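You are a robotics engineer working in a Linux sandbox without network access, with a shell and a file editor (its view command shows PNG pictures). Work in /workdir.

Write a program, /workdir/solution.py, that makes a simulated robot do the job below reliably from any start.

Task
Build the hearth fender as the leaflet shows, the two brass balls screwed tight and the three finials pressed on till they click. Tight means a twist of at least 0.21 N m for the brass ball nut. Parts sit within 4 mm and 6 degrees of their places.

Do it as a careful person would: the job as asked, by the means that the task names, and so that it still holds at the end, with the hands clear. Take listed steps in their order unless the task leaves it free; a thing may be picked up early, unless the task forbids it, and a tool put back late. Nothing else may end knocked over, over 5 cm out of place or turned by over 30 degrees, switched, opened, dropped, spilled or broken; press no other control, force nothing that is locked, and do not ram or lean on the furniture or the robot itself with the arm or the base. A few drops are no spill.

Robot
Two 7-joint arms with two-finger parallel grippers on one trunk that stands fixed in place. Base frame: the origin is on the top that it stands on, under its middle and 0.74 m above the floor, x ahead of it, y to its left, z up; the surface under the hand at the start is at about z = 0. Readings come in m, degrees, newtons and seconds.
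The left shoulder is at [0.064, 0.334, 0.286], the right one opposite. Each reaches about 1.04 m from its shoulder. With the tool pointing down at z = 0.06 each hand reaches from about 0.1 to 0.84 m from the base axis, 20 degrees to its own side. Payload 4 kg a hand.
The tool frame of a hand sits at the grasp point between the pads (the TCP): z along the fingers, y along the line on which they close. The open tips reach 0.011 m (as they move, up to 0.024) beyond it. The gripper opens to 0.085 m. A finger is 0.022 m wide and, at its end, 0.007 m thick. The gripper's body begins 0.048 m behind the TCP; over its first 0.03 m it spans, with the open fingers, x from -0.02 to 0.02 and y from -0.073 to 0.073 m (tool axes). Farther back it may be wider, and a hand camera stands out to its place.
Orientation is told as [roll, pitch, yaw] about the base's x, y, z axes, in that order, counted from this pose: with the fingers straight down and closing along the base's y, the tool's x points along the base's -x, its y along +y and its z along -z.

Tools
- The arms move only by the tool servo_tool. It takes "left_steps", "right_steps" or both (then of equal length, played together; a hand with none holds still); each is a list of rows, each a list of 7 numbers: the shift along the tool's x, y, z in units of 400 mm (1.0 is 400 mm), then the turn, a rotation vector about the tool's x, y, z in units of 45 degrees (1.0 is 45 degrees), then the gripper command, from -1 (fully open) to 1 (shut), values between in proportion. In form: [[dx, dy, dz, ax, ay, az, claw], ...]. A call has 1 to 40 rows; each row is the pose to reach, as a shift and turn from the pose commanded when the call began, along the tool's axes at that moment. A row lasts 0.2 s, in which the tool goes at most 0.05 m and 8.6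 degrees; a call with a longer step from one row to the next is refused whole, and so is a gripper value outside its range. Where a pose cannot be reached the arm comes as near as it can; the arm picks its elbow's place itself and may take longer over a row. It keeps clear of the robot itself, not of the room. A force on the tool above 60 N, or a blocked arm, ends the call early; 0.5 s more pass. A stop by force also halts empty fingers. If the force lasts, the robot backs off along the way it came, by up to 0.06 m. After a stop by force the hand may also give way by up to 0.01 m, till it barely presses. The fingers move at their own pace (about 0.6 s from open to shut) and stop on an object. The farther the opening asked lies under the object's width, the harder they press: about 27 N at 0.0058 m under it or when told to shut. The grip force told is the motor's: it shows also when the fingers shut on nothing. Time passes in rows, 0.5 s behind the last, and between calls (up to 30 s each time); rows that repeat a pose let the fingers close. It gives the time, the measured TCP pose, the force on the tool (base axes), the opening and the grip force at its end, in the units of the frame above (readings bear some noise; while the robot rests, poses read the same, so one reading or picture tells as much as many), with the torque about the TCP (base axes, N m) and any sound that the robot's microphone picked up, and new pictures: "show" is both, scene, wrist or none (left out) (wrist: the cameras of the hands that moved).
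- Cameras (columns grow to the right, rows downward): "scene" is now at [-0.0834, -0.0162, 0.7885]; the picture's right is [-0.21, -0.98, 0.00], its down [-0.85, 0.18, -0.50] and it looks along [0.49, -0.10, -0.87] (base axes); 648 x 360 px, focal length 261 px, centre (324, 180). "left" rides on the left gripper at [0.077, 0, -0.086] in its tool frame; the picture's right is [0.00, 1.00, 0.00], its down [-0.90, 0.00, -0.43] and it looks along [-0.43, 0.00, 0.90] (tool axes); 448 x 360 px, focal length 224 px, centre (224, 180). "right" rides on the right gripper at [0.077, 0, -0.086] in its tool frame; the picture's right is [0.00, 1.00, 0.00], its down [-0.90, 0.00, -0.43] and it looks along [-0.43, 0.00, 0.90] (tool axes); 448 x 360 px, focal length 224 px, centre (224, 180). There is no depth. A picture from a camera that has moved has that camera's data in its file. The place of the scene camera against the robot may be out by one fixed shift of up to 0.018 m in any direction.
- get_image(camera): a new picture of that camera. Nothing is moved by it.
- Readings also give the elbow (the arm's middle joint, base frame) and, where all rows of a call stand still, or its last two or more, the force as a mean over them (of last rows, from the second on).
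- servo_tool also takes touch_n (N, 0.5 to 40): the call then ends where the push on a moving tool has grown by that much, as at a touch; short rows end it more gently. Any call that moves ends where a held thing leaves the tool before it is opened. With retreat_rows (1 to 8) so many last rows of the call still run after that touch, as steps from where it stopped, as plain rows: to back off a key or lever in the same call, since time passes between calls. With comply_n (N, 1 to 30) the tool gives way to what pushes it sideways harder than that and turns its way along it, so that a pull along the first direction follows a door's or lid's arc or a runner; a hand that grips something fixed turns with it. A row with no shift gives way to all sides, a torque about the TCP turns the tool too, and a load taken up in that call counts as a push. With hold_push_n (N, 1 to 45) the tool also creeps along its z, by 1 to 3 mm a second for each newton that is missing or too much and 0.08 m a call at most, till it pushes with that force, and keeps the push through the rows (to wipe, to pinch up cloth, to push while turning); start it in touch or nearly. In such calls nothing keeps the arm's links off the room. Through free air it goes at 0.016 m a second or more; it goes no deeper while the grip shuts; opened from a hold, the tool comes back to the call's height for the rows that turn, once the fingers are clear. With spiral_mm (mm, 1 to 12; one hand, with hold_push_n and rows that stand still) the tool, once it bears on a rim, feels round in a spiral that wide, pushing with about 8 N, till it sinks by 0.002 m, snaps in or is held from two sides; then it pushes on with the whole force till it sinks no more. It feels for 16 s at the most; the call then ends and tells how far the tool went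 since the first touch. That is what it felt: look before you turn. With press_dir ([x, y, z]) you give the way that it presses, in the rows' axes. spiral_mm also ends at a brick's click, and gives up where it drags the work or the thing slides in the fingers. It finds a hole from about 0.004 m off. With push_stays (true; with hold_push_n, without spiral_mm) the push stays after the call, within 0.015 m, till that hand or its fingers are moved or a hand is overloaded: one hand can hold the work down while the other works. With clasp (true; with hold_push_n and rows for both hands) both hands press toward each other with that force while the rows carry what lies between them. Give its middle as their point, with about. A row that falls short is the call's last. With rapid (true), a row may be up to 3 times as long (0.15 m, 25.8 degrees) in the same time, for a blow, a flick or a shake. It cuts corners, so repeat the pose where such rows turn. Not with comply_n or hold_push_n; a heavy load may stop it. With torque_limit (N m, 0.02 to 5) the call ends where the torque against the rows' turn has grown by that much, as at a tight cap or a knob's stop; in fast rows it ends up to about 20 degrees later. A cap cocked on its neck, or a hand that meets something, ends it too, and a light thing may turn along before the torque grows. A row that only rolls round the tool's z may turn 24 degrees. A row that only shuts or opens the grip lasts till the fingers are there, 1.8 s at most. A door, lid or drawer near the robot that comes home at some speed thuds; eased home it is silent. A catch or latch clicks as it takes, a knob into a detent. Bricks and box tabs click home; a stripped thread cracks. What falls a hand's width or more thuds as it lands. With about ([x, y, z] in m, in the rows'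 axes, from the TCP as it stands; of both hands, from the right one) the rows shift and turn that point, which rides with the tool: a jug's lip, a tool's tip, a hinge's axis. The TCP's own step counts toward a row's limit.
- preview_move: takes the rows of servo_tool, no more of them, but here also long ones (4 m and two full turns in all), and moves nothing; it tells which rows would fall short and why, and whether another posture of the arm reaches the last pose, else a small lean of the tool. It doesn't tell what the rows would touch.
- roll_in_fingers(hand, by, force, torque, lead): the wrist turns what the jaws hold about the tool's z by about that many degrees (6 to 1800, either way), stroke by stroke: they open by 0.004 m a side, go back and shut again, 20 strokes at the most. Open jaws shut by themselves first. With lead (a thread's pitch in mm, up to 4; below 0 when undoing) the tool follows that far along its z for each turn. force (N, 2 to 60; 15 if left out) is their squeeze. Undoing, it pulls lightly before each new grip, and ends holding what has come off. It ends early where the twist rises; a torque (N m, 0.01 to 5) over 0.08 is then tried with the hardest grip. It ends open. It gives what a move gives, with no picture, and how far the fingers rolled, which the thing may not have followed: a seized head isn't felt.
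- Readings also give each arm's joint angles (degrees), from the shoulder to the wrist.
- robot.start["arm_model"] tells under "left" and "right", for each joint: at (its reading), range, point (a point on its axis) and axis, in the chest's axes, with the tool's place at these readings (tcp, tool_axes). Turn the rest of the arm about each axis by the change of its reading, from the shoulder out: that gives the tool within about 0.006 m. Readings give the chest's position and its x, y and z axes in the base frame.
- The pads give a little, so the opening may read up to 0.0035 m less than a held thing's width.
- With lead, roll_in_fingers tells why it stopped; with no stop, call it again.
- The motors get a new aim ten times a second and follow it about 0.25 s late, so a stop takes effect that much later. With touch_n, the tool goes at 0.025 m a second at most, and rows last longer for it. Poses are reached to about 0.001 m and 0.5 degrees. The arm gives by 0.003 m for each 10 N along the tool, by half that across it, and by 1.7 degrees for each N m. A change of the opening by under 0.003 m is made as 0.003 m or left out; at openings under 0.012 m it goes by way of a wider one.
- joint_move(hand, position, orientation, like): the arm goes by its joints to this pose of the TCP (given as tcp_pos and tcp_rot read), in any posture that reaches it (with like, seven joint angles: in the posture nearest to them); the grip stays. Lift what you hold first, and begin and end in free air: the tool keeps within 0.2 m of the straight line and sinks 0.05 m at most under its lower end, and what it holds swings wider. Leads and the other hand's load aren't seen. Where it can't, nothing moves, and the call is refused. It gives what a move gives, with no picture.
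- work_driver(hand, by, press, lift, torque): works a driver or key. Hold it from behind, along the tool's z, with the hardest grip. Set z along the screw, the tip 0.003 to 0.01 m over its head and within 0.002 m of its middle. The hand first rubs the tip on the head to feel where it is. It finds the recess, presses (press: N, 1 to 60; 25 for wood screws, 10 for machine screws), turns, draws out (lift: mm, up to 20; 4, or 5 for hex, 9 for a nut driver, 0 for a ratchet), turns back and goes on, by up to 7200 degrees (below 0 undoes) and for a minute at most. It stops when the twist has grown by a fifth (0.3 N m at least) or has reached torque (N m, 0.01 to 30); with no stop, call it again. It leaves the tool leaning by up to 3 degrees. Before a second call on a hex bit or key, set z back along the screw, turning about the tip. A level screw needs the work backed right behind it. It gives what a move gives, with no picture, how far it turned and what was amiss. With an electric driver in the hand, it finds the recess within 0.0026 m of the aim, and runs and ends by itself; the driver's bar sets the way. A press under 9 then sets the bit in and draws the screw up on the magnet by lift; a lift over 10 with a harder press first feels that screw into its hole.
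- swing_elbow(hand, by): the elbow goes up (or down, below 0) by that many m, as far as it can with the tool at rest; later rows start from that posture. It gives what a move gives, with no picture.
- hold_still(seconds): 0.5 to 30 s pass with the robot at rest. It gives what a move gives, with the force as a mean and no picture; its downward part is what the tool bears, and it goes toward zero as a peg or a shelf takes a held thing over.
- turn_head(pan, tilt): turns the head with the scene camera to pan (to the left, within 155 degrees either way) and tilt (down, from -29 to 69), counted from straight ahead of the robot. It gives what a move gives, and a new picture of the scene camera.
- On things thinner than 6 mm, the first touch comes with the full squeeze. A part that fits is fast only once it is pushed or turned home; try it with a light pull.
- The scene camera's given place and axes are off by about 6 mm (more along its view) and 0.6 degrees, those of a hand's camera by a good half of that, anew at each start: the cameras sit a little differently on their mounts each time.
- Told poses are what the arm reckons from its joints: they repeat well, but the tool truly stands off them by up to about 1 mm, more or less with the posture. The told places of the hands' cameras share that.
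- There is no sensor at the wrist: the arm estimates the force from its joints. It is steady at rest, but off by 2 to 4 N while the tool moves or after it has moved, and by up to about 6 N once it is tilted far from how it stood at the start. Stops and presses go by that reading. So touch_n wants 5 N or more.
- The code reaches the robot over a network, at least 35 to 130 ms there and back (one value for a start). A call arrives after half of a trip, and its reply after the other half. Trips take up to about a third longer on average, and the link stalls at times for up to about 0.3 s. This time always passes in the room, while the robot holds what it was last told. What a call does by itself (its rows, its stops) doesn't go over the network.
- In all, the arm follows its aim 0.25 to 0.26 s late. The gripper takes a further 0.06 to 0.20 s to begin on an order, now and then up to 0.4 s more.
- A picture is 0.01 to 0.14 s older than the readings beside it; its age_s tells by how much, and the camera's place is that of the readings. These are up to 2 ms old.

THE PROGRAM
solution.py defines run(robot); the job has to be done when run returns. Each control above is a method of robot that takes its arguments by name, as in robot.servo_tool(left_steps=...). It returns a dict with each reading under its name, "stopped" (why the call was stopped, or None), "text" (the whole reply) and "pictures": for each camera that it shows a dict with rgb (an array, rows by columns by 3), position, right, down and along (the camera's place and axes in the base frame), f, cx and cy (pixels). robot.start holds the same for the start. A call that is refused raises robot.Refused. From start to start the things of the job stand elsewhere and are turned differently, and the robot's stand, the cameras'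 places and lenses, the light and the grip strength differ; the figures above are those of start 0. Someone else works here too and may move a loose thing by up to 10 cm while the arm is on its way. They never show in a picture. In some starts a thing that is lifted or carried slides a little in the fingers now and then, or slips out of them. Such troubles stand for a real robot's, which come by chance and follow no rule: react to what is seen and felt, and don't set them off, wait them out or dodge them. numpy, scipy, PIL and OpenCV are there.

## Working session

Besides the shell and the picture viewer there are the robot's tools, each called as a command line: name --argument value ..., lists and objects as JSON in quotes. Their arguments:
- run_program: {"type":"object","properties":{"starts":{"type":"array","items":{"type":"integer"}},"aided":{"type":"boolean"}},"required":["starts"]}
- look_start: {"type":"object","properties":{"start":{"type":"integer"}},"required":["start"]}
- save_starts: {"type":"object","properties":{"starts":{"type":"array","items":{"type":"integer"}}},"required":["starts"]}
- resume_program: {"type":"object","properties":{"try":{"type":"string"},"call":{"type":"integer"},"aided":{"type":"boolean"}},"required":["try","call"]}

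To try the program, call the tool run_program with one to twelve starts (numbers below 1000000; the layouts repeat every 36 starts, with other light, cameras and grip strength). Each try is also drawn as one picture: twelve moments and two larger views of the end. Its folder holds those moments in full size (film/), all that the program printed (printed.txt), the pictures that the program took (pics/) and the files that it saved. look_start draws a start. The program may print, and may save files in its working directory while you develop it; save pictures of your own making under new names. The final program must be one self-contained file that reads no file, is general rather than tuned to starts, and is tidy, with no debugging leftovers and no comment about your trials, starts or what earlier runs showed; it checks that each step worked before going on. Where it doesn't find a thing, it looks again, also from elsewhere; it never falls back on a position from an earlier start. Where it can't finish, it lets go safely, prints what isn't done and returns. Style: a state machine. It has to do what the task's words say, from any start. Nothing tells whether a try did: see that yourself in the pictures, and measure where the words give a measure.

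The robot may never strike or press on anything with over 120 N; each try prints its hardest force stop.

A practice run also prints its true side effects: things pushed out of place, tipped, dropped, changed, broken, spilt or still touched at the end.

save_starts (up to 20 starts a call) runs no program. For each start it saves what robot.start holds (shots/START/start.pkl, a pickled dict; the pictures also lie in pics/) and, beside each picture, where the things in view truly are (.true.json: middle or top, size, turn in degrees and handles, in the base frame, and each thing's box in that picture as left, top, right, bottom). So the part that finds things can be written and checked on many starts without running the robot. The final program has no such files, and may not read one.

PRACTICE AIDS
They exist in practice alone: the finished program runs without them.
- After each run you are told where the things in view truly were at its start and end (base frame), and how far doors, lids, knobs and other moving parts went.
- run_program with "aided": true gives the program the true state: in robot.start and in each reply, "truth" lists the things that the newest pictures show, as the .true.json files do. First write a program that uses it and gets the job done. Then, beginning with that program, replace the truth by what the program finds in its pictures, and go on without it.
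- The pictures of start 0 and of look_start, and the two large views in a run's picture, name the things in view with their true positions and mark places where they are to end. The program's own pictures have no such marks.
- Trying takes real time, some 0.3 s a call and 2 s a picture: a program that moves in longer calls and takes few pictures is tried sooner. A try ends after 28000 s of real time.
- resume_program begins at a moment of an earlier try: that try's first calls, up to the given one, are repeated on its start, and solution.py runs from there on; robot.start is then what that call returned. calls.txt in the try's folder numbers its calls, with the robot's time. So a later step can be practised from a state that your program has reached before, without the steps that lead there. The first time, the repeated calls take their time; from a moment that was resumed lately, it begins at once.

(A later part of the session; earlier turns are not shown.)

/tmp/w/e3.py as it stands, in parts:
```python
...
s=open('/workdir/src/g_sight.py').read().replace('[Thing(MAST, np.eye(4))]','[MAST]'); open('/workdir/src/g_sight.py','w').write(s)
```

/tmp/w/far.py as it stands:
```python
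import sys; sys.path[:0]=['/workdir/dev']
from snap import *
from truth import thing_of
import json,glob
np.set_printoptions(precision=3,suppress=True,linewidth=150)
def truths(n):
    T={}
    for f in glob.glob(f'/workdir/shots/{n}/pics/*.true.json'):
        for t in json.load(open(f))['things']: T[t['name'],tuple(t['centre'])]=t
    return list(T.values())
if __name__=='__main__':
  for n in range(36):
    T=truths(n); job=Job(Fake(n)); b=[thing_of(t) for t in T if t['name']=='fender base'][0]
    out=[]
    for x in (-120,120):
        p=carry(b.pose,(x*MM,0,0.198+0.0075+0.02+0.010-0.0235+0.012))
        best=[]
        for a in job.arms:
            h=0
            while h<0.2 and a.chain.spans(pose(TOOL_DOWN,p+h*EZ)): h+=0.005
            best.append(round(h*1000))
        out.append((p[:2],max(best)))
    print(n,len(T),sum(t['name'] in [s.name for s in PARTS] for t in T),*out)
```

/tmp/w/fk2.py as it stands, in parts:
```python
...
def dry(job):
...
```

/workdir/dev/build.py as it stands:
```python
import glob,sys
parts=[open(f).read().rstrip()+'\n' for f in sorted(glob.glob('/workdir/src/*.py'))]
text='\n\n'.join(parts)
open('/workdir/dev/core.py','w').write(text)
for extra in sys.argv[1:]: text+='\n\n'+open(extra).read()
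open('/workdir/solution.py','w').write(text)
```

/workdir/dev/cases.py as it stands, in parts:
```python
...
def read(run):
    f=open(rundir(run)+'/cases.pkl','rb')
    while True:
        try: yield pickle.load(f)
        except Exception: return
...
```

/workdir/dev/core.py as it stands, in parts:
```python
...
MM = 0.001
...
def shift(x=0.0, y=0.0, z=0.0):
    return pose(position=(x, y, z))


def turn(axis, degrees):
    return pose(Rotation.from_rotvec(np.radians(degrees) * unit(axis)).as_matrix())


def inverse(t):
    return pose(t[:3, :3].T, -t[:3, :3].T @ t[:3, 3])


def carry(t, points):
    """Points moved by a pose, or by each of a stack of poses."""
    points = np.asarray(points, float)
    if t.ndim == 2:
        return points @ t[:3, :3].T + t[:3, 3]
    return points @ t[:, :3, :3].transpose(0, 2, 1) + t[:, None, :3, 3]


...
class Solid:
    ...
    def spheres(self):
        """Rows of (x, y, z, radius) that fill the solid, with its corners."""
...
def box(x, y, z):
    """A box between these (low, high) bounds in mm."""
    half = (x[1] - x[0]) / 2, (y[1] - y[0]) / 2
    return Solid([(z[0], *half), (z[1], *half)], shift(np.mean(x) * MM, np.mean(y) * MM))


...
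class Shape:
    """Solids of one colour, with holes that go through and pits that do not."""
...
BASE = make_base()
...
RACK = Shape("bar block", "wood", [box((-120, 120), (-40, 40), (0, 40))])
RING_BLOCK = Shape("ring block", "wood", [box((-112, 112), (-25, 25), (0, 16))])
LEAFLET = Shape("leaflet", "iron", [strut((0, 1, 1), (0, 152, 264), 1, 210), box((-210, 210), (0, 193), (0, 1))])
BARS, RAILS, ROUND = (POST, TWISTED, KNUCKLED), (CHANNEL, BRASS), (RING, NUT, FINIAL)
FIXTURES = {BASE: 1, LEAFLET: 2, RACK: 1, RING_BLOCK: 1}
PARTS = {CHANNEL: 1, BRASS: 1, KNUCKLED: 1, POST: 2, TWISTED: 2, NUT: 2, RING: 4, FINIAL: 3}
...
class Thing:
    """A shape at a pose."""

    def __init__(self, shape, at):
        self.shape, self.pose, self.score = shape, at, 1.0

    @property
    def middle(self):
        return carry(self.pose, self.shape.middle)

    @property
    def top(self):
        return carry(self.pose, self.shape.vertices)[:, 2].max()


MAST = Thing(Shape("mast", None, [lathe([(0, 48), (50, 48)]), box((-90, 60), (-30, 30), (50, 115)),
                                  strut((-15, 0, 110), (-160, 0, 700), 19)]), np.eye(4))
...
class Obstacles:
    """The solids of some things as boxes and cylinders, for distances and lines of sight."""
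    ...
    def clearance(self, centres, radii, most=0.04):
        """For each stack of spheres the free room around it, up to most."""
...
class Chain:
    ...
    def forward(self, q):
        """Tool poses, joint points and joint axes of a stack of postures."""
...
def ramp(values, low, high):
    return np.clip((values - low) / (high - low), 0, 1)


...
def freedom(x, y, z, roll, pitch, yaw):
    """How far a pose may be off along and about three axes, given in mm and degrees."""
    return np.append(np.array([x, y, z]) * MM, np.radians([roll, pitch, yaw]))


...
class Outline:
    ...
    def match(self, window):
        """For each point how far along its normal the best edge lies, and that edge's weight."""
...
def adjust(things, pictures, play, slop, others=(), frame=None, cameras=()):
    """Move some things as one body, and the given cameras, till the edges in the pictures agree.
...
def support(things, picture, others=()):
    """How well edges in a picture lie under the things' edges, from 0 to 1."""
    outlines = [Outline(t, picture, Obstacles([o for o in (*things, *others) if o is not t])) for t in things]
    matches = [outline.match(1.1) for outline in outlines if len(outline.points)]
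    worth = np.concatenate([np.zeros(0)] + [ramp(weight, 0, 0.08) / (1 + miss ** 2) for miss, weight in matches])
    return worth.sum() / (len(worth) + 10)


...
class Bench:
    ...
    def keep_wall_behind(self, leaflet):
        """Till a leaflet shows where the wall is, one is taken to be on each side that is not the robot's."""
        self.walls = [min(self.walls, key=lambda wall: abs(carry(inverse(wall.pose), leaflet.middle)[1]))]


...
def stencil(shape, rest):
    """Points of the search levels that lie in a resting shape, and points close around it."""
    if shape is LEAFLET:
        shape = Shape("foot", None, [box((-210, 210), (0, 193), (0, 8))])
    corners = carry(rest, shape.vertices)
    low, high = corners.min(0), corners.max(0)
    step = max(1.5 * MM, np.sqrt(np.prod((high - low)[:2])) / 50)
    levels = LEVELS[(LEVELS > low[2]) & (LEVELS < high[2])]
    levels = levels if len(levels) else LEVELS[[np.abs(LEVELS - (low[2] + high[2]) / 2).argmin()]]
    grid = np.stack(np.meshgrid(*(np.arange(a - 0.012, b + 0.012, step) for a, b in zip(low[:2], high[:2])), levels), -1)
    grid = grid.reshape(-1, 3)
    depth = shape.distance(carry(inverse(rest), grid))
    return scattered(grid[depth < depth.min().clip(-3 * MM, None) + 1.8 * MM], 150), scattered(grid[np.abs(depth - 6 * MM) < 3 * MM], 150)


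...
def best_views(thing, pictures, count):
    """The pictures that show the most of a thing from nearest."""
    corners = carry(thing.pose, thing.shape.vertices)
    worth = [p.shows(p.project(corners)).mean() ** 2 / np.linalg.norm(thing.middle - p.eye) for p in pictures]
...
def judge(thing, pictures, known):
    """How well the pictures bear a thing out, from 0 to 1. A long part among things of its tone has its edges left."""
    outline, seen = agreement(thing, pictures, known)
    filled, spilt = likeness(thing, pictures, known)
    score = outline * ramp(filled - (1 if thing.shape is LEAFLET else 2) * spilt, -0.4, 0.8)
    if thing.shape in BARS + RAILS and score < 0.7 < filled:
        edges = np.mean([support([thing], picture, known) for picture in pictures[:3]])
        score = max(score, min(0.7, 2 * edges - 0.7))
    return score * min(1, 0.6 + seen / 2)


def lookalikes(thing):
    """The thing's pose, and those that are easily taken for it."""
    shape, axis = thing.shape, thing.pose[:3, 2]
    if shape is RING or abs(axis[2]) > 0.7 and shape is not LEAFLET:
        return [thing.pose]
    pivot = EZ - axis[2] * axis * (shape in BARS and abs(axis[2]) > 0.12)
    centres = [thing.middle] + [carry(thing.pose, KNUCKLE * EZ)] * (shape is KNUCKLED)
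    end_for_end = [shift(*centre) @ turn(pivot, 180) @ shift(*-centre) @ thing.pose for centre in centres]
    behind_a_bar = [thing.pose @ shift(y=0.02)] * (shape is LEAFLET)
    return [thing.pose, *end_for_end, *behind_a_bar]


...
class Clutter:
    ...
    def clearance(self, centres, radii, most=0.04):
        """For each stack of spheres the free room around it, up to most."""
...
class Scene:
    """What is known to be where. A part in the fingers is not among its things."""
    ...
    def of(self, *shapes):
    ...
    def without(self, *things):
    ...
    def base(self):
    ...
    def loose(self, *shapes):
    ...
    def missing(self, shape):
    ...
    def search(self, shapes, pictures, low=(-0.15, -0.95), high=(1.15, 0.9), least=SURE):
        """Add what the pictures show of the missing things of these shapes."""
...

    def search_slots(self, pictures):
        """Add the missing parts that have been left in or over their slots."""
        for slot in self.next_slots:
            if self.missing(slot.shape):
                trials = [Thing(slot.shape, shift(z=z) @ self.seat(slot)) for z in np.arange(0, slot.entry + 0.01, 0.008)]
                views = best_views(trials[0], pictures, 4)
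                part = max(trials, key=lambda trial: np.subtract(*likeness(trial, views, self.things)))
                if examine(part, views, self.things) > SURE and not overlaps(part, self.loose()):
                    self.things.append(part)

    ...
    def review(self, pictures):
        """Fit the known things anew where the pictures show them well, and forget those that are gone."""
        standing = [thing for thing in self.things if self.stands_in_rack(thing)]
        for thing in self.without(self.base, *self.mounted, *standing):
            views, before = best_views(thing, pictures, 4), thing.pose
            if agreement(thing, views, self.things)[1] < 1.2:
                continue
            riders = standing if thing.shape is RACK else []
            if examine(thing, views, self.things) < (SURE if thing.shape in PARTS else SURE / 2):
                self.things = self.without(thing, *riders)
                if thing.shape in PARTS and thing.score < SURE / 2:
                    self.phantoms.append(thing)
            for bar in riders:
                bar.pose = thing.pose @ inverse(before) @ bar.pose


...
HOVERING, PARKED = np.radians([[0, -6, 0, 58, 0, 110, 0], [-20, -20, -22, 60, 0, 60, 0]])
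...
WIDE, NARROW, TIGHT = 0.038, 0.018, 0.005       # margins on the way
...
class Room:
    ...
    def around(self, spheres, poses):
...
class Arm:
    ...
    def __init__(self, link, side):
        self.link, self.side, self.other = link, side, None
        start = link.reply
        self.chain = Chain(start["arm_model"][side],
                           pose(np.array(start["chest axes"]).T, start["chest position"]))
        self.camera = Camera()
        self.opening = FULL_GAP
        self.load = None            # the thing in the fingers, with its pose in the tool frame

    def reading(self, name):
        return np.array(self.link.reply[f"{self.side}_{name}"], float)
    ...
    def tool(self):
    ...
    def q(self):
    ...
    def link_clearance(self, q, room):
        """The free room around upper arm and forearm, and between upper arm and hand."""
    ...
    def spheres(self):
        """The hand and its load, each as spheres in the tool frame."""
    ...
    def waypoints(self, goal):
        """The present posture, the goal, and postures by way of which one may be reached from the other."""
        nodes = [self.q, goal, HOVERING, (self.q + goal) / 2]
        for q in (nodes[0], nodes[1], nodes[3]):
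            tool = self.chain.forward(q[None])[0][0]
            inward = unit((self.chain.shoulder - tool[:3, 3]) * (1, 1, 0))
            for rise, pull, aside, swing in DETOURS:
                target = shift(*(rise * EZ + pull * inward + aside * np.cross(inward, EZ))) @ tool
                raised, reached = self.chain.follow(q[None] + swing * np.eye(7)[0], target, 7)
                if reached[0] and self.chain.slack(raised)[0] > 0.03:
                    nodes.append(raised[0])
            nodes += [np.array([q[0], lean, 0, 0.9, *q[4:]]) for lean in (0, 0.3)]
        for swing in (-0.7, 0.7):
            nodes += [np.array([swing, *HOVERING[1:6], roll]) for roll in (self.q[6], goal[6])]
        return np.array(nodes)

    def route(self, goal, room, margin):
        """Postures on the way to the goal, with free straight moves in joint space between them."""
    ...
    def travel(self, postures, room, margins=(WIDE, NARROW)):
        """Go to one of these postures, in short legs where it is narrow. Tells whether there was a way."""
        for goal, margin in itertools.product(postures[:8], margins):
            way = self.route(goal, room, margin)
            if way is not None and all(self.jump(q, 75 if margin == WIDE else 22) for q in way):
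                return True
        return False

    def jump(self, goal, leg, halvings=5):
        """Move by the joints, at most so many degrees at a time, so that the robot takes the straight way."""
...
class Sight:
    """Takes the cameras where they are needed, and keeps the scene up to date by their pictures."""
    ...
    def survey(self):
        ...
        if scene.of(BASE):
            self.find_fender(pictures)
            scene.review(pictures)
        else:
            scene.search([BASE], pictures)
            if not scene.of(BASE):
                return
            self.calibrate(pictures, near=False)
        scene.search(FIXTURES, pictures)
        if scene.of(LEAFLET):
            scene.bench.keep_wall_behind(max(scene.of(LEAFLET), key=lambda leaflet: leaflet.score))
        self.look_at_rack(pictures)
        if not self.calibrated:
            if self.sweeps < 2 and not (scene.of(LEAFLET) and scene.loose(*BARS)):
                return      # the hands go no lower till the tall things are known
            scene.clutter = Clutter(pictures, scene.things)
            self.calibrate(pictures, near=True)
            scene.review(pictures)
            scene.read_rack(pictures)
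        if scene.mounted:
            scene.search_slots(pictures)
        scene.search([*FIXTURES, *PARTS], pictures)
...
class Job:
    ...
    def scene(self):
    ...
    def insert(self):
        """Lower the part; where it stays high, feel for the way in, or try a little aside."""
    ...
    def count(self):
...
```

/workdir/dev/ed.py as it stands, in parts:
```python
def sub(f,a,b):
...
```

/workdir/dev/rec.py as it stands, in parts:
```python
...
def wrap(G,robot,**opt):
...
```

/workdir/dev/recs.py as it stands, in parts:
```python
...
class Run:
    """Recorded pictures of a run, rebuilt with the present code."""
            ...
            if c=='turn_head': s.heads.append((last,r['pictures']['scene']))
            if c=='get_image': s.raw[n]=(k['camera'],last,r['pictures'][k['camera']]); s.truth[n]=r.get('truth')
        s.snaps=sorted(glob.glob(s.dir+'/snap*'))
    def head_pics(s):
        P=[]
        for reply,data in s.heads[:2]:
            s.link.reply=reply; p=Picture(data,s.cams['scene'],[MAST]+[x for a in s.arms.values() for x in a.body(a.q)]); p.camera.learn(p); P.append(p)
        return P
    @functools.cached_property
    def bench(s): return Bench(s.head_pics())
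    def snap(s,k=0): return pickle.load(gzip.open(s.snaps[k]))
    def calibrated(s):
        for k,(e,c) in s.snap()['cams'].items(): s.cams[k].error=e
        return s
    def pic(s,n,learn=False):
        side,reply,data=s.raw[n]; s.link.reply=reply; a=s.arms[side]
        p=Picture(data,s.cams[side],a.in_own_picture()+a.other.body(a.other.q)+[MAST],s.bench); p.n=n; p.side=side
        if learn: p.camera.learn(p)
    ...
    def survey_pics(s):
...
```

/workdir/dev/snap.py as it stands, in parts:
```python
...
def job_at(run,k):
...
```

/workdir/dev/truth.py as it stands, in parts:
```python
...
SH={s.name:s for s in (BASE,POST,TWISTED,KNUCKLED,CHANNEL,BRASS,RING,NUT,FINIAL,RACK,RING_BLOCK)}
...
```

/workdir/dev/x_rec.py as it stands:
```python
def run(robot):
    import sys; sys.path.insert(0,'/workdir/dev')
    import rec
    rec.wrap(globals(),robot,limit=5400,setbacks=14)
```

```bash
cd /workdir && cat dev/ed.py && python3 - <<'EOF'
import sys; sys.path.insert(0,'dev')
from ed import *
sub('c3_search','''    if shape is LEAFLET:
        shape = Shape("foot", None, [box((-210, 210), (0, 193), (0, 8))])
''','')
sub('c3_search','ramp(filled - (1 if thing.shape is LEAFLET else 2) * spilt, -0.4, 0.8)','ramp(filled - 2 * spilt, -0.4, 0.8)')
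sub('c3_search','abs(axis[2]) > 0.7 and shape is not LEAFLET:','abs(axis[2]) > 0.7:')
sub('c3_search','''    end_for_end = [shift(*centre) @ turn(pivot, 180) @ shift(*-centre) @ thing.pose for centre in centres]
    behind_a_bar = [thing.pose @ shift(y=0.02)] * (shape is LEAFLET)
    return [thing.pose, *end_for_end, *behind_a_bar]
''','''    return [thing.pose] + [shift(*centre) @ turn(pivot, 180) @ shift(*-centre) @ thing.pose for centre in centres]
''')
sub('c3_search','''@functools.cache
def tumbles(shape):''','''def leaflets_along(walls, pictures, others):
    """Fits of a leaflet that stands against a wall. Paper may take on any hue, so its edges count the most."""
    for wall, x, y in itertools.product(walls, np.arange(-0.8, 0.8, 0.02), (-0.19, -0.21, -0.23)):
        fit = Thing(LEAFLET, wall.pose @ shift(x, y))
        views = best_views(fit, pictures, 4)
        if len(views) > 1:
            adjust([fit], views, freedom(30, 30, 0.02, 0.02, 0.02, 6), 18 * MM, others)
            edges = np.mean([support([fit], view, others) for view in views])
            if edges > 0.5:
                fit.score = 0.75 * edges + 0.25 * judge(fit, views, others)
                yield fit


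@functools.cache
def tumbles(shape):''')
sub('b1_shapes','FIXTURES = {BASE: 1, LEAFLET: 2, RACK: 1, RING_BLOCK: 1}','FIXTURES = {BASE: 1, RACK: 1, RING_BLOCK: 1}')
sub('d_scene','''    def search_slots(self, pictures):''','''    def search_leaflets(self, pictures):
        """Find the leaflets, and by them the wall."""
        others, found = self.without(*self.of(LEAFLET)), []
        fits = [*self.of(LEAFLET), *leaflets_along(self.bench.walls, pictures, others)]
        for fit in sorted(fits, key=lambda fit: -fit.score):
            if fit.score > 0.48 and all(np.linalg.norm(fit.middle - other.middle) > 0.42 for other in found):
                found.append(fit)
        self.things = others + found
        if found:
            self.bench.keep_wall_behind(found[0])

    def search_slots(self, pictures):''')
sub('d_scene','for thing in self.without(self.base, *self.mounted, *standing):','for thing in self.without(self.base, *self.mounted, *standing, *self.of(LEAFLET)):')
sub('g_sight','''        scene.search(FIXTURES, pictures)
        if scene.of(LEAFLET):
            scene.bench.keep_wall_behind(max(scene.of(LEAFLET), key=lambda leaflet: leaflet.score))
''','''        if not scene.has_leaflet:
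            scene.search_leaflets(pictures)
        scene.search(FIXTURES, pictures)
''')
sub('g_sight','not (scene.of(LEAFLET) and scene.loose(*BARS))','not (scene.has_leaflet and scene.loose(*BARS))')
sub('d_scene','''    @property
    def next_slots(self):''','''    @property
    def has_leaflet(self):
        """Whether the leaflet that stands by the base is known; another job's stands farther off."""
        return any(np.linalg.norm(leaflet.middle - self.base.middle) < 0.5 for leaflet in self.of(LEAFLET))

    @property
    def next_slots(self):''')
EOF
python3 dev/build.py dev/x_rec.py
cat > /tmp/w/lf6.py <<'EOF'
import os; os.environ['OPENBLAS_NUM_THREADS']='1'
import sys; sys.path[:0]=['/workdir/dev','/tmp/w']
from recs import *
import time
cv2.setNumThreads(1)
for run in sys.argv[1:]:
    R=Run(run,upto=110).calibrated(); P=[p for p in R.survey_pics() if p.eye[2]>0.4]; s=R.snap(0)
    old=[Thing(SH[a],p) for a,p,_ in s['things']]; sc=Scene(R.bench); sc.things=[t for t in old if t.shape is BASE]; t0=time.time()
    sc.search_leaflets(P); out=[]
    for t in sc.of(LEAFLET):
        l=inverse(sc.bench.walls[0].pose)@t.pose; d=min([np.linalg.norm(t.middle-o.middle) for o in old if o.shape is LEAFLET])
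        out.append('(%.3f %.3f) s%.2f d%.0f'%(*l[:2,3],t.score,d*1000))
    print(run[4:],sc.has_leaflet,' | '.join(out),'%.0fs'%(time.time()-t0),flush=True)
EOF
L=($(cat /tmp/w/latest.txt) 020_start137); (python3 /tmp/w/lf6.py ${L[@]:0:16} > /tmp/w/la.txt &  python3 /tmp/w/lf6.py ${L[@]:16:16} > /tmp/w/lb.txt; wait); cat /tmp/w/la.txt /tmp/w/lb.txt
```

```text
def sub(f,a,b):
    f='/workdir/src/'+f+'.py' if '/' not in f else f
    s=open(f).read(); assert s.count(a)==1,(f,a[:60],s.count(a)); open(f,'w').write(s.replace(a,b))
def between(f,a,b,new):
    f='/workdir/src/'+f+'.py' if '/' not in f else f
    s=open(f).read(); i=s.index(a); j=s.index(b,i+1) if b else len(s); open(f,'w').write(s[:i]+new+s[j:])
start108 True (0.501 -0.229) s0.85 d0 | (-0.438 -0.203) s0.82 d36 20s
start1 True (0.507 -0.222) s0.75 d2 12s
start74 True (-0.463 -0.220) s0.73 d37 | (0.458 -0.209) s0.61 d884 20s
start3 True (0.456 -0.206) s0.84 d1 | (-0.417 -0.209) s0.68 d875 15s
start76 True (-0.439 -0.212) s0.82 d38 | (0.423 -0.198) s0.75 d2 19s
start113 True (0.371 -0.222) s0.82 d0 | (-0.429 -0.228) s0.61 d245 17s
start150 True (0.458 -0.213) s0.74 d1 | (-0.420 -0.227) s0.67 d241 16s
start79 True (-0.433 -0.232) s0.77 d101 | (0.426 -0.219) s0.76 d1 18s
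start116 True (0.454 -0.221) s0.74 d2 31s
start117 True (0.445 -0.215) s0.82 d4 | (-0.434 -0.212) s0.73 d880 16s
start10 True (0.495 -0.205) s0.85 d2 13s
start83 True (-0.421 -0.209) s0.75 d41 | (0.457 -0.216) s0.70 d0 19s
start12 True (0.483 -0.232) s0.79 d1 | (-0.397 -0.225) s0.79 d880 15s
start157 True (0.465 -0.213) s0.79 d0 | (-0.410 -0.218) s0.56 d875 31s
start86 True (0.370 -0.222) s0.84 d3 | (-0.442 -0.224) s0.74 d820 29s
start159 True (0.437 -0.233) s0.80 d2 | (-0.407 -0.238) s0.77 d49 17s
start88 True (0.383 -0.224) s0.84 d2 | (-0.445 -0.193) s0.74 d338 17s
start125 True (0.428 -0.191) s0.81 d5 | (-0.452 -0.191) s0.75 d338 16s
start163 True (0.477 -0.216) s0.84 d0 | (-0.427 -0.228) s0.55 d906 30s
start164 True (0.496 -0.213) s0.84 d0 | (-0.430 -0.225) s0.79 d0 20s
start129 True (0.560 -0.215) s0.76 d1 | (-0.426 -0.217) s0.65 d337 16s
start167 True (0.450 -0.204) s0.87 d1 30s
start170 True (0.427 -0.212) s0.88 d0 | (-0.453 -0.220) s0.87 d1 21s
start171 True (0.418 -0.207) s0.82 d3 | (-0.442 -0.228) s0.80 d1 18s
start136 True (0.567 -0.229) s0.85 d1 | (-0.413 -0.220) s0.76 d338 16s
start173 True (-0.430 -0.223) s0.77 d338 | (0.451 -0.228) s0.71 d1 17s
start66 True (0.477 -0.216) s0.84 d1 | (-0.430 -0.206) s0.62 d910 14s
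start175 True (-0.441 -0.225) s0.83 d2 | (0.442 -0.207) s0.76 d2 16s
start68 True (0.454 -0.226) s0.85 d0 | (-0.424 -0.231) s0.67 d879 17s
start177 True (0.440 -0.222) s0.79 d4 28s
start178 True (0.423 -0.224) s0.81 d1 | (-0.431 -0.236) s0.70 d225 17s
start137 True (-0.446 -0.199) s0.77 d337 | (0.434 -0.197) s0.69 d0 16s
```

```bash
cd /workdir && cat > /tmp/w/pk3.py <<'EOF'
import sys; sys.path[:0]=['/workdir/dev','/tmp/w']
from fk2 import *
import pickle
np.set_printoptions(precision=3,suppress=True,linewidth=150)
job=job_at(sys.argv[1],0)
park=Sight.park
def park2(s,arm):
    try: park(s,arm)
    except Setback:
        room=s.room(arm,True,arm.other.q)
        print('q',np.degrees(arm.q),'tool',arm.tool[:3,3],arm.tool[:3,2],'gap',arm.gap,'other',np.degrees(arm.other.q),file=sys.stderr)
        print('free',arm.link_clearance(arm.q[None],room),room.around(arm.spheres()[0],[arm.tool]),len(room.things.half),file=sys.stderr)
        for m in (WIDE,NARROW,TIGHT): print(m,arm.route(PARKED,room,m),file=sys.stderr)
        n=arm.waypoints(PARKED); print(np.column_stack([np.degrees(n).round(),arm.link_clearance(n,room),room.around(arm.spheres()[0],arm.chain.forward(n)[0])]),file=sys.stderr)
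        sp=arm.spheres()[0]
        for t in s.scene.things+s.scene.bench.walls+[MAST]:
            c=Obstacles([t]).clearance(carry(arm.tool[None],sp[:,:3]),sp[:,3])[0]
            if c<0.03: print(t.shape.name,t.middle,c,file=sys.stderr)
        raise SystemExit
Sight.park=park2
print(dry(job))
EOF
python3 /tmp/w/pk3.py 015_start10; python3 - <<'EOF'
import sys; sys.path[:0]=['/workdir/dev']
from snap import *
for r in('017_start74','015_start12'):
    j=job_at(r,0); print(r,{s.name:j.scene.missing(s) for s in PARTS if j.scene.missing(s)})
EOF
```

```text
017_start74 {}
015_start12 {}q [ 95.21   49.034 -19.806  79.623  34.734  84.414  24.623] tool [0.053 0.121 0.124] [ 0.478 -0.276 -0.834] gap 0.048 other [-20. -20. -22.  60.   0.  60.   0.]
free [0.021] [0.04] 54
0.038 None
0.018 None
0.005 None
[[ 95.     49.    -20.     80.     35.     84.     25.      0.021   0.04 ]
 [-20.    -20.    -22.     60.      0.     60.      0.      0.04    0.04 ]
 [  0.     -6.      0.     58.      0.    110.      0.      0.04    0.04 ]
 [ 38.     15.    -21.     70.     17.     72.     12.      0.04    0.04 ]
 [ 95.     44.    -21.     76.     33.     93.     29.      0.001   0.027]
 [ 95.     39.    -21.     68.     33.    103.     34.     -0.023   0.005]
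 [ 94.     34.    -23.     92.     31.     87.     23.     -0.011   0.007]
 [ 91.     19.    -27.     93.     25.    100.     28.     -0.029  -0.019]
 [ 99.     60.    -16.     31.     38.    115.     48.     -0.071  -0.065]
 [105.     48.    -22.     67.     30.     99.     22.     -0.032   0.04 ]
 [ 85.     41.    -19.     80.     37.     87.     37.     -0.03    0.007]
 [104.     40.     -4.     74.     24.     92.     38.     -0.008   0.019]
 [ 87.     45.    -37.     73.     41.    101.     24.     -0.008   0.019]
 [ 95.      0.      0.     52.     35.     84.     25.      0.017   0.04 ]
 [ 95.     17.      0.     52.     35.     84.     25.     -0.007  -0.004]
 [-29.     -8.    -41.     32.     11.     77.     -3.      0.04    0.04 ]
 [-21.    -14.    -22.     29.     -0.     85.      2.      0.04    0.04 ]
 [-73.    -12.    -87.     20.     11.     85.     -9.      0.04    0.04 ]
 [-11.     -7.     -1.     34.    -10.     75.     12.      0.04    0.04 ]
 [-20.      0.      0.     52.      0.     60.      0.      0.04    0.04 ]
 [-20.     17.      0.     52.      0.     60.      0.      0.04    0.04 ]
 [ 40.     17.    -21.     53.     18.     86.     15.      0.04    0.04 ]
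 [ 47.     26.    -19.     22.     23.    108.     20.      0.04    0.04 ]
 [ 35.      5.    -22.     65.     13.     85.     16.      0.04    0.04 ]
 [ 36.      7.    -26.     38.     18.    111.     19.      0.04    0.04 ]
 [ 54.     21.    -23.     48.     26.     91.      2.      0.04    0.04 ]
 [ 27.     17.    -19.     53.     11.     84.     28.      0.04    0.04 ]
 [ 55.     18.      4.     45.      8.     92.     22.      0.04    0.04 ]
 [ 27.     25.    -57.     44.     40.     98.      8.      0.04    0.04 ]
 [ 38.      0.      0.     52.     17.     72.     12.      0.04    0.04 ]
 [ 38.     17.      0.     52.     17.     72.     12.      0.04    0.04 ]
 [-40.     -6.      0.     58.      0.    110.     25.      0.04    0.04 ]
 [-40.     -6.      0.     58.      0.    110.      0.      0.04    0.04 ]
 [ 40.     -6.      0.     58.      0.    110.     25.      0.04    0.04 ]
 [ 40.     -6.      0.     58.      0.    110.      0.      0.04    0.04 ]]
```

```bash
cd /workdir && cat /tmp/w/sv.py /tmp/w/d2.py; grep -h -E "PRINT|SETBACK|== survey" runs/017_start74/log.txt | head -40 | cut -c1-100; echo; grep -h -E "PRINT|SETBACK|== survey" runs/015_start12/log.txt | head -40| cut -c1-100; ls -d runs/*start{12,48,84,120,156,2,38,74,110,146} 2>/dev/null
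```

```text
import os; os.environ['OPENBLAS_NUM_THREADS']='1'
import sys; sys.path[:0]=['/workdir/dev']
from recs import *
np.set_printoptions(precision=3,suppress=True)
for run in sys.argv[1:]:
    R=Run(run,upto=110).calibrated(); P=R.survey_pics(); s=R.snap(0)
    old=[Thing(SH[a],p) for a,p,_ in s['things']]
    sc=Scene(R.bench); sc.things=[Thing(t.shape,t.pose) for t in old if t.shape is BASE]
    sc.search(FIXTURES,P); sc.read_rack(P); sc.review(P); sc.search(PARTS,P); sc.review(P); sc.search(PARTS,P)
    print(run,'missing',[k.name for k in PARTS if sc.missing(k)])
    for t in sc.things:
        c=[(np.linalg.norm(o.middle-t.middle),x[2]) for o,x in zip(old,s['things']) if o.shape is t.shape]
        d,score=min(c) if c else (9,0)
        if d>0.004 or abs(score-t.score)>0.08 and t.shape is not BASE and not sc.stands_in_rack(t): print('   ',t.shape.name,t.middle,t.pose[:3,2],'%.2f was %.2f d %.3f'%(t.score,score,d))
import sys; sys.path[:0]=['/workdir/dev','/tmp/w']
from fk2 import *
job=job_at(sys.argv[1],0); print(dry(job))
sc=job.scene; print([s.shape.name for s in sc.next_slots])
for t in sc.things: print(t.shape.name,t.middle.round(3),t.pose[:3,0].round(2))
part=sc.loose(sc.next_slots[0].shape)[0]
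for margin in MARGINS[::2]:
    P=Planner(sc,job.arms,part,[],margin)
    st=P.start; print(margin,'can take',st.can_take(),'blockers',blockers(part,0.05,sc.loose(),part), 'failed',len(job.failed))
    print('direct',P.direct(sc.next_slots[0]))
    for arm in job.arms:
        room=P.rooms[arm]
        for cost,hold,grip in st.grips[:6 if arm.side=="right" else 0]:
            tool=st.pose@grip
            r=st.reach(arm,tool,hold.width)
            sp=hand_shape(round(hold.width/MM)+8).spheres; c=carry(np.array([tool]),sp[:,:3])
            print(margin,arm.side,'%.1f'%cost,np.round(tool[:3,3],3),np.round(tool[:3,2],2),np.round(tool[:3,0],1),'spans',arm.chain.spans(tool),'things %.0f body %.0f clut %.0f'%(1000*room.things.clearance(c,sp[:,3])[0],1000*room.body.clearance(c,sp[:,3],0.1)[0],1000*sc.clutter.clearance(c,sp[:,3])[0]),len(arm.chain.postures(tool)),bool(r))
pickle.dump([(t.shape.name,t.pose) for t in sc.things],open('/tmp/w/stuck.pkl','wb'))
== survey cpu 2 real 22
PRINT STUDY brass ball nut | [83, 86, 89] | [[-0.40687, -0.76109, -0.50517, 0.51965], [0.13084, -0.5
PRINT STUDY brass ball nut | [91, 94, 96] | [[-0.50919, 0.86065, -0.0, 0.41638], [-0.86065, -0.50919
PRINT STUDY bud finial | [98, 100, 103] | [[-0.00553, 0.97382, -0.22725, 0.17383], [-0.01663, -0.227
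PRINT STUDY bud finial | [106, 109, 112] | [[-0.01463, 0.72624, -0.68728, 0.47642], [-0.01019, -0.68
PRINT STUDY bud finial | [114, 117, 119] | [[0.0144, -0.72529, 0.68829, 0.5489], [0.01039, 0.68843, 
PRINT Not done: collared post (step 2), collared post (step 2), knuckled bar (step 3), twisted bar (

== survey cpu 1 real 19
!! SETBACK the left arm was stopped on its way: stopped (left hand): the force on the tool passed it
PRINT Setback: the left arm was stopped on its way: stopped (left hand): the force on the tool passe
PRINT Step 2: a collared post is in place
PRINT Step 2: a collared post is in place
!! SETBACK the left arm was stopped on its way: stopped (left hand): the force on the tool passed it
PRINT Setback: the left arm was stopped on its way: stopped (left hand): the force on the tool passe
!! SETBACK the left arm was stopped on its way: stopped (left hand): the arm was blocked (hand on so
PRINT Setback: the left arm was stopped on its way: stopped (left hand): the arm was blocked (hand o
!! SETBACK the left arm was stopped on its way: stopped (left hand): the arm was blocked (hand on so
PRINT Setback: the left arm was stopped on its way: stopped (left hand): the arm was blocked (hand o
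!! SETBACK the left arm was stopped on its way: stopped (left hand): the force on the tool passed it
PRINT Setback: the left arm was stopped on its way: stopped (left hand): the force on the tool passe
!! SETBACK the left arm was stopped on its way: stopped (left hand): the force on the tool passed it
PRINT Setback: the left arm was stopped on its way: stopped (left hand): the force on the tool passe
!! SETBACK the left arm was stopped on its way: stopped (left hand): the force on the tool passed it
PRINT Setback: the left arm was stopped on its way: stopped (left hand): the force on the tool passe
!! SETBACK the left arm was stopped on its way: stopped (left hand): the arm was blocked (hand on so
PRINT Setback: the left arm was stopped on its way: stopped (left hand): the arm was blocked (hand o
!! SETBACK the left arm was stopped on its way: stopped (left hand): the arm was blocked (forearm on
PRINT Setback: the left arm was stopped on its way: stopped (left hand): the arm was blocked (forear
runs/015_start12
runs/015_start2
runs/017_start74
```

```bash
cd /workdir && python3 - <<'EOF'
import glob,re,collections,os
D=collections.defaultdict(list)
for d in sorted(glob.glob('runs/0*')):
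    m=re.match(r'runs/(\d+)_start(\d+)',d)
    if not m or int(m[1])<14 or m[1]=='017': continue
    n=0
    if os.path.exists(d+'/log.txt'): n=open(d+'/log.txt').read().count('is in place')
    D[int(m[2])%36].append('%s:%s(%d)'%(m[1],m[2],n))
for k in range(36): print(k,' '.join(D[k]))
EOF
python3 /tmp/w/d2.py 017_start74 2>&1 | cut -c1-200 | tail -42
```

```text
0 014:0(0) 015:0(13) 020:108(16)
1 015:1(14)
2 015:2(13)
3 015:3(13)
4 015:4(1)
5 016:41(12) 020:113(16)
6 016:42(15) 020:114(5) 022:150(16)
7 015:7(13)
8 015:8(4) 020:116(16)
9 016:45(9) 020:117(16)
10 015:10(14)
11 015:11(14)
12 015:12(2)
13 016:49(1) 020:121(9) 021:121(0) 022:157(16)
14 
15 022:159(16)
16 
17 016:53(5) 020:125(16)
18 
19 022:163(16)
20 022:164(16)
21 016:57(15) 020:129(16)
22 
23 016:59(4) 020:131(12) 022:167(16)
24 
25 
26 022:170(5)
27 022:171(16)
28 016:64(16) 020:136(16)
29 016:65(2) 020:137(12) 022:173(16)
30 016:66(15)
31 022:175(16)
32 016:68(5) 018:68(0) 019:68(0)
33 016:69(2) 020:141(0) 022:177(16)
34 022:178(16)
35 
poR0 poR0 knR*5 knR0 twR0 twR1 chL*3 chR2 riR0 riR1 riR1 riL1 | NO PLAN for brass rail 22s
['brass rail']
fender base [ 0.381 -0.321  0.023] [-0.01  1.    0.  ]
bar block [0.375 0.025 0.02 ] [-0.15 -0.99  0.  ]
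ring block [ 0.27  -0.584  0.008] [-0.  1. -0.]
leaflet [0.64  0.562 0.132] [ 0. -1.  0.]
brass rail [ 0.512 -0.196  0.004] [ 0.02 -1.   -0.  ]
brass ball nut [ 0.511 -0.503  0.015] [-0.41  0.13 -0.9 ]
brass ball nut [ 0.416 -0.512  0.017] [-0.51 -0.86 -0.  ]
bud finial [ 0.169 -0.288  0.012] [-0.01 -0.02 -1.  ]
bud finial [ 0.462 -0.758  0.012] [-0.01 -0.01 -1.  ]
bud finial [ 0.563 -0.664  0.012] [ 0.01  0.01 -1.  ]
collared post [ 0.382 -0.441  0.114] [-0.01  1.    0.  ]
collared post [ 0.38  -0.201  0.114] [-0.01  1.    0.  ]
knuckled bar [ 0.381 -0.321  0.114] [-0.01  1.    0.  ]
twisted bar [ 0.382 -0.381  0.114] [-0.01  1.    0.  ]
twisted bar [ 0.381 -0.261  0.114] [-0.01  1.    0.  ]
channel rail [ 0.381 -0.321  0.14 ] [-0.01  1.    0.  ]
forged ring [ 0.381 -0.351  0.165] [-0.01  1.    0.  ]
forged ring [ 0.381 -0.291  0.165] [-0.01  1.    0.  ]
forged ring [ 0.382 -0.411  0.165] [-0.01  1.    0.  ]
forged ring [ 0.38  -0.231  0.165] [-0.01  1.    0.  ]
0.003 can take False blockers [] failed 0
direct None
0.003 right 0.0 [ 0.512 -0.196  0.025] [ 0.  0. -1.] [ 0. -1. -0.] spans True things 32 body 100 clut -6 47 False
0.003 right 0.0 [ 0.512 -0.196  0.025] [ 0.  0. -1.] [-0.  1.  0.] spans True things 32 body 100 clut -6 47 False
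0.003 right 0.5 [ 0.512 -0.211  0.025] [ 0.  0. -1.] [-0.  1.  0.] spans True things 30 body 100 clut -6 47 False
0.003 right 0.5 [ 0.512 -0.181  0.025] [ 0.  0. -1.] [ 0. -1. -0.] spans True things 39 body 100 clut -6 47 False
0.003 right 0.5 [ 0.512 -0.181  0.025] [ 0.  0. -1.] [-0.  1.  0.] spans True things 39 body 100 clut -6 47 False
0.003 right 0.5 [ 0.512 -0.211  0.025] [ 0.  0. -1.] [ 0. -1. -0.] spans True things 30 body 100 clut -6 47 False
-0.0025 can take False blockers [] failed 0
direct None
-0.0025 right 0.0 [ 0.512 -0.196  0.025] [ 0.  0. -1.] [ 0. -1. -0.] spans True things 32 body 100 clut -6 47 False
-0.0025 right 0.0 [ 0.512 -0.196  0.025] [ 0.  0. -1.] [-0.  1.  0.] spans True things 32 body 100 clut -6 47 False
-0.0025 right 0.5 [ 0.512 -0.211  0.025] [ 0.  0. -1.] [-0.  1.  0.] spans True things 30 body 100 clut -6 47 False
-0.0025 right 0.5 [ 0.512 -0.181  0.025] [ 0.  0. -1.] [ 0. -1. -0.] spans True things 39 body 100 clut -6 47 False
-0.0025 right 0.5 [ 0.512 -0.181  0.025] [ 0.  0. -1.] [-0.  1.  0.] spans True things 39 body 100 clut -6 47 False
-0.0025 right 0.5 [ 0.512 -0.211  0.025] [ 0.  0. -1.] [ 0. -1. -0.] spans True things 30 body 100 clut -6 47 False
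```

```bash
cd /workdir && python3 - <<'EOF'
import sys; sys.path.insert(0,'dev')
from ed import *
sub('e_arm','''        self.load = None            # the thing in the fingers, with its pose in the tool frame
''','''        self.load = None            # the thing in the fingers, with its pose in the tool frame
        self.trail = []             # the postures by way of which it has lately come
''')
sub('e_arm','''        nodes = [self.q, goal, HOVERING, (self.q + goal) / 2]
''','''        nodes = [self.q, goal, HOVERING, (self.q + goal) / 2, *self.trail]
''')
sub('e_arm','''            way = self.route(goal, room, margin)
            if way is not None and all(self.jump(q, 75 if margin == WIDE else 22) for q in way):
                return True
''','''            way = self.route(goal, room, margin)
            if way is not None:
                self.trail = [*self.trail, self.q, *way][-8:]
                if all(self.jump(q, 75 if margin == WIDE else 22) for q in way):
                    return True
''')
EOF
python3 dev/build.py dev/x_rec.py; (python3 /tmp/w/pk3.py 015_start10 2>&1 | cut -c1-300 | head -20 > /tmp/w/a.txt & python3 /tmp/w/d2.py 015_start12 2>&1 | cut -c1-200 | tail -42; wait); cat /tmp/w/a.txt
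```

```text
poR1 poL0 twL1 twL*5 twL0 | NO PLAN for knuckled bar 7s
['knuckled bar']
fender base [ 0.368 -0.021  0.023] [ 0.12  0.99 -0.  ]
leaflet [ 0.64  -0.036  0.133] [-0. -1. -0.]
leaflet [ 0.165 -0.714  0.132] [-1.  0.  0.]
bar block [0.347 0.27  0.02 ] [0.02 1.   0.  ]
ring block [ 0.27  -0.335  0.008] [ 0.  1. -0.]
channel rail [ 0.247 -0.036  0.006] [-0.01  1.   -0.  ]
brass rail [ 0.506 -0.024  0.004] [ 0.02  1.   -0.  ]
knuckled bar [0.754 0.407 0.007] [ 0.35 -0.06 -0.94]
brass ball nut [ 0.396 -0.392  0.017] [-0.51 -0.86  0.  ]
brass ball nut [ 0.071 -0.23   0.017] [-0.51 -0.86  0.  ]
forged ring [ 0.548 -0.37   0.023] [ 0. -0. -1.]
forged ring [ 0.167 -0.461  0.023] [ 0. -0. -1.]
forged ring [ 0.486 -0.291  0.023] [-0. -0. -1.]
forged ring [ 0.336 -0.433  0.023] [-0.  0. -1.]
bud finial [ 0.187 -0.13   0.012] [-0.01  0.02 -1.  ]
bud finial [ 0.416 -0.286  0.012] [ 0.01  0.01 -1.  ]
bud finial [ 0.128 -0.158  0.012] [ 0.   -0.02 -1.  ]
collared post [ 0.353 -0.14   0.114] [0.12 0.99 0.  ]
collared post [0.382 0.098 0.114] [0.12 0.99 0.  ]
twisted bar [ 0.36  -0.081  0.114] [0.12 0.99 0.  ]
twisted bar [0.375 0.038 0.114] [0.12 0.99 0.  ]
0.003 can take False blockers [] failed 0
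direct None
0.003 right 1.6 [0.754 0.425 0.026] [-0.   -0.05 -1.  ] [-0.  -1.   0.1] spans False things -36 body 100 clut 40 0 False
0.003 right 1.6 [0.754 0.425 0.026] [-0.   -0.05 -1.  ] [ 0.   1.  -0.1] spans False things -40 body 100 clut 40 0 False
0.003 right 4.0 [0.752 0.352 0.026] [-0.   -0.05 -1.  ] [-0.  -1.   0.1] spans False things -34 body 100 clut 20 0 False
0.003 right 4.0 [0.752 0.352 0.026] [-0.   -0.05 -1.  ] [ 0.   1.  -0.1] spans False things -38 body 100 clut 20 0 False
0.003 right 4.1 [0.752 0.347 0.028] [ 0.01  0.29 -0.96] [-0.  -1.  -0.3] spans False things -32 body 100 clut 3 0 False
0.003 right 4.1 [0.752 0.347 0.028] [ 0.01  0.29 -0.96] [0.  1.  0.3] spans False things -36 body 100 clut 4 0 False
-0.0025 can take False blockers [] failed 0
direct None
-0.0025 right 1.6 [0.754 0.425 0.026] [-0.   -0.05 -1.  ] [-0.  -1.   0.1] spans False things -36 body 100 clut 40 0 False
-0.0025 right 1.6 [0.754 0.425 0.026] [-0.   -0.05 -1.  ] [ 0.   1.  -0.1] spans False things -40 body 100 clut 40 0 False
-0.0025 right 4.0 [0.752 0.352 0.026] [-0.   -0.05 -1.  ] [-0.  -1.   0.1] spans False things -34 body 100 clut 20 0 False
-0.0025 right 4.0 [0.752 0.352 0.026] [-0.   -0.05 -1.  ] [ 0.   1.  -0.1] spans False things -38 body 100 clut 20 0 False
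-0.0025 right 4.1 [0.752 0.347 0.028] [ 0.01  0.29 -0.96] [-0.  -1.  -0.3] spans False things -32 body 100 clut 3 0 False
-0.0025 right 4.1 [0.752 0.347 0.028] [ 0.01  0.29 -0.96] [0.  1.  0.3] spans False things -36 body 100 clut 4 0 False
poL0 poL1 knL*7 knL1 twL0 twL1 chR3 riL0 riR1 riL1 riL1 brL1 nuL1 nuR1 fiR4 fiR6 fiR6 | The fender is built. 32s
```

```bash
cd /workdir && cat > dev/x_in.py <<'EOF'
def run(robot):
    wrap(globals(),robot,limit=7200,setbacks=16)
EOF
python3 dev/build.py dev/rec.py dev/x_in.py && grep -n "/workdir" solution.py; python3 -c "import solution" && rm -rf /tmp/w/src_023 && cp -r src /tmp/w/src_023
```

```text
(no output)
```

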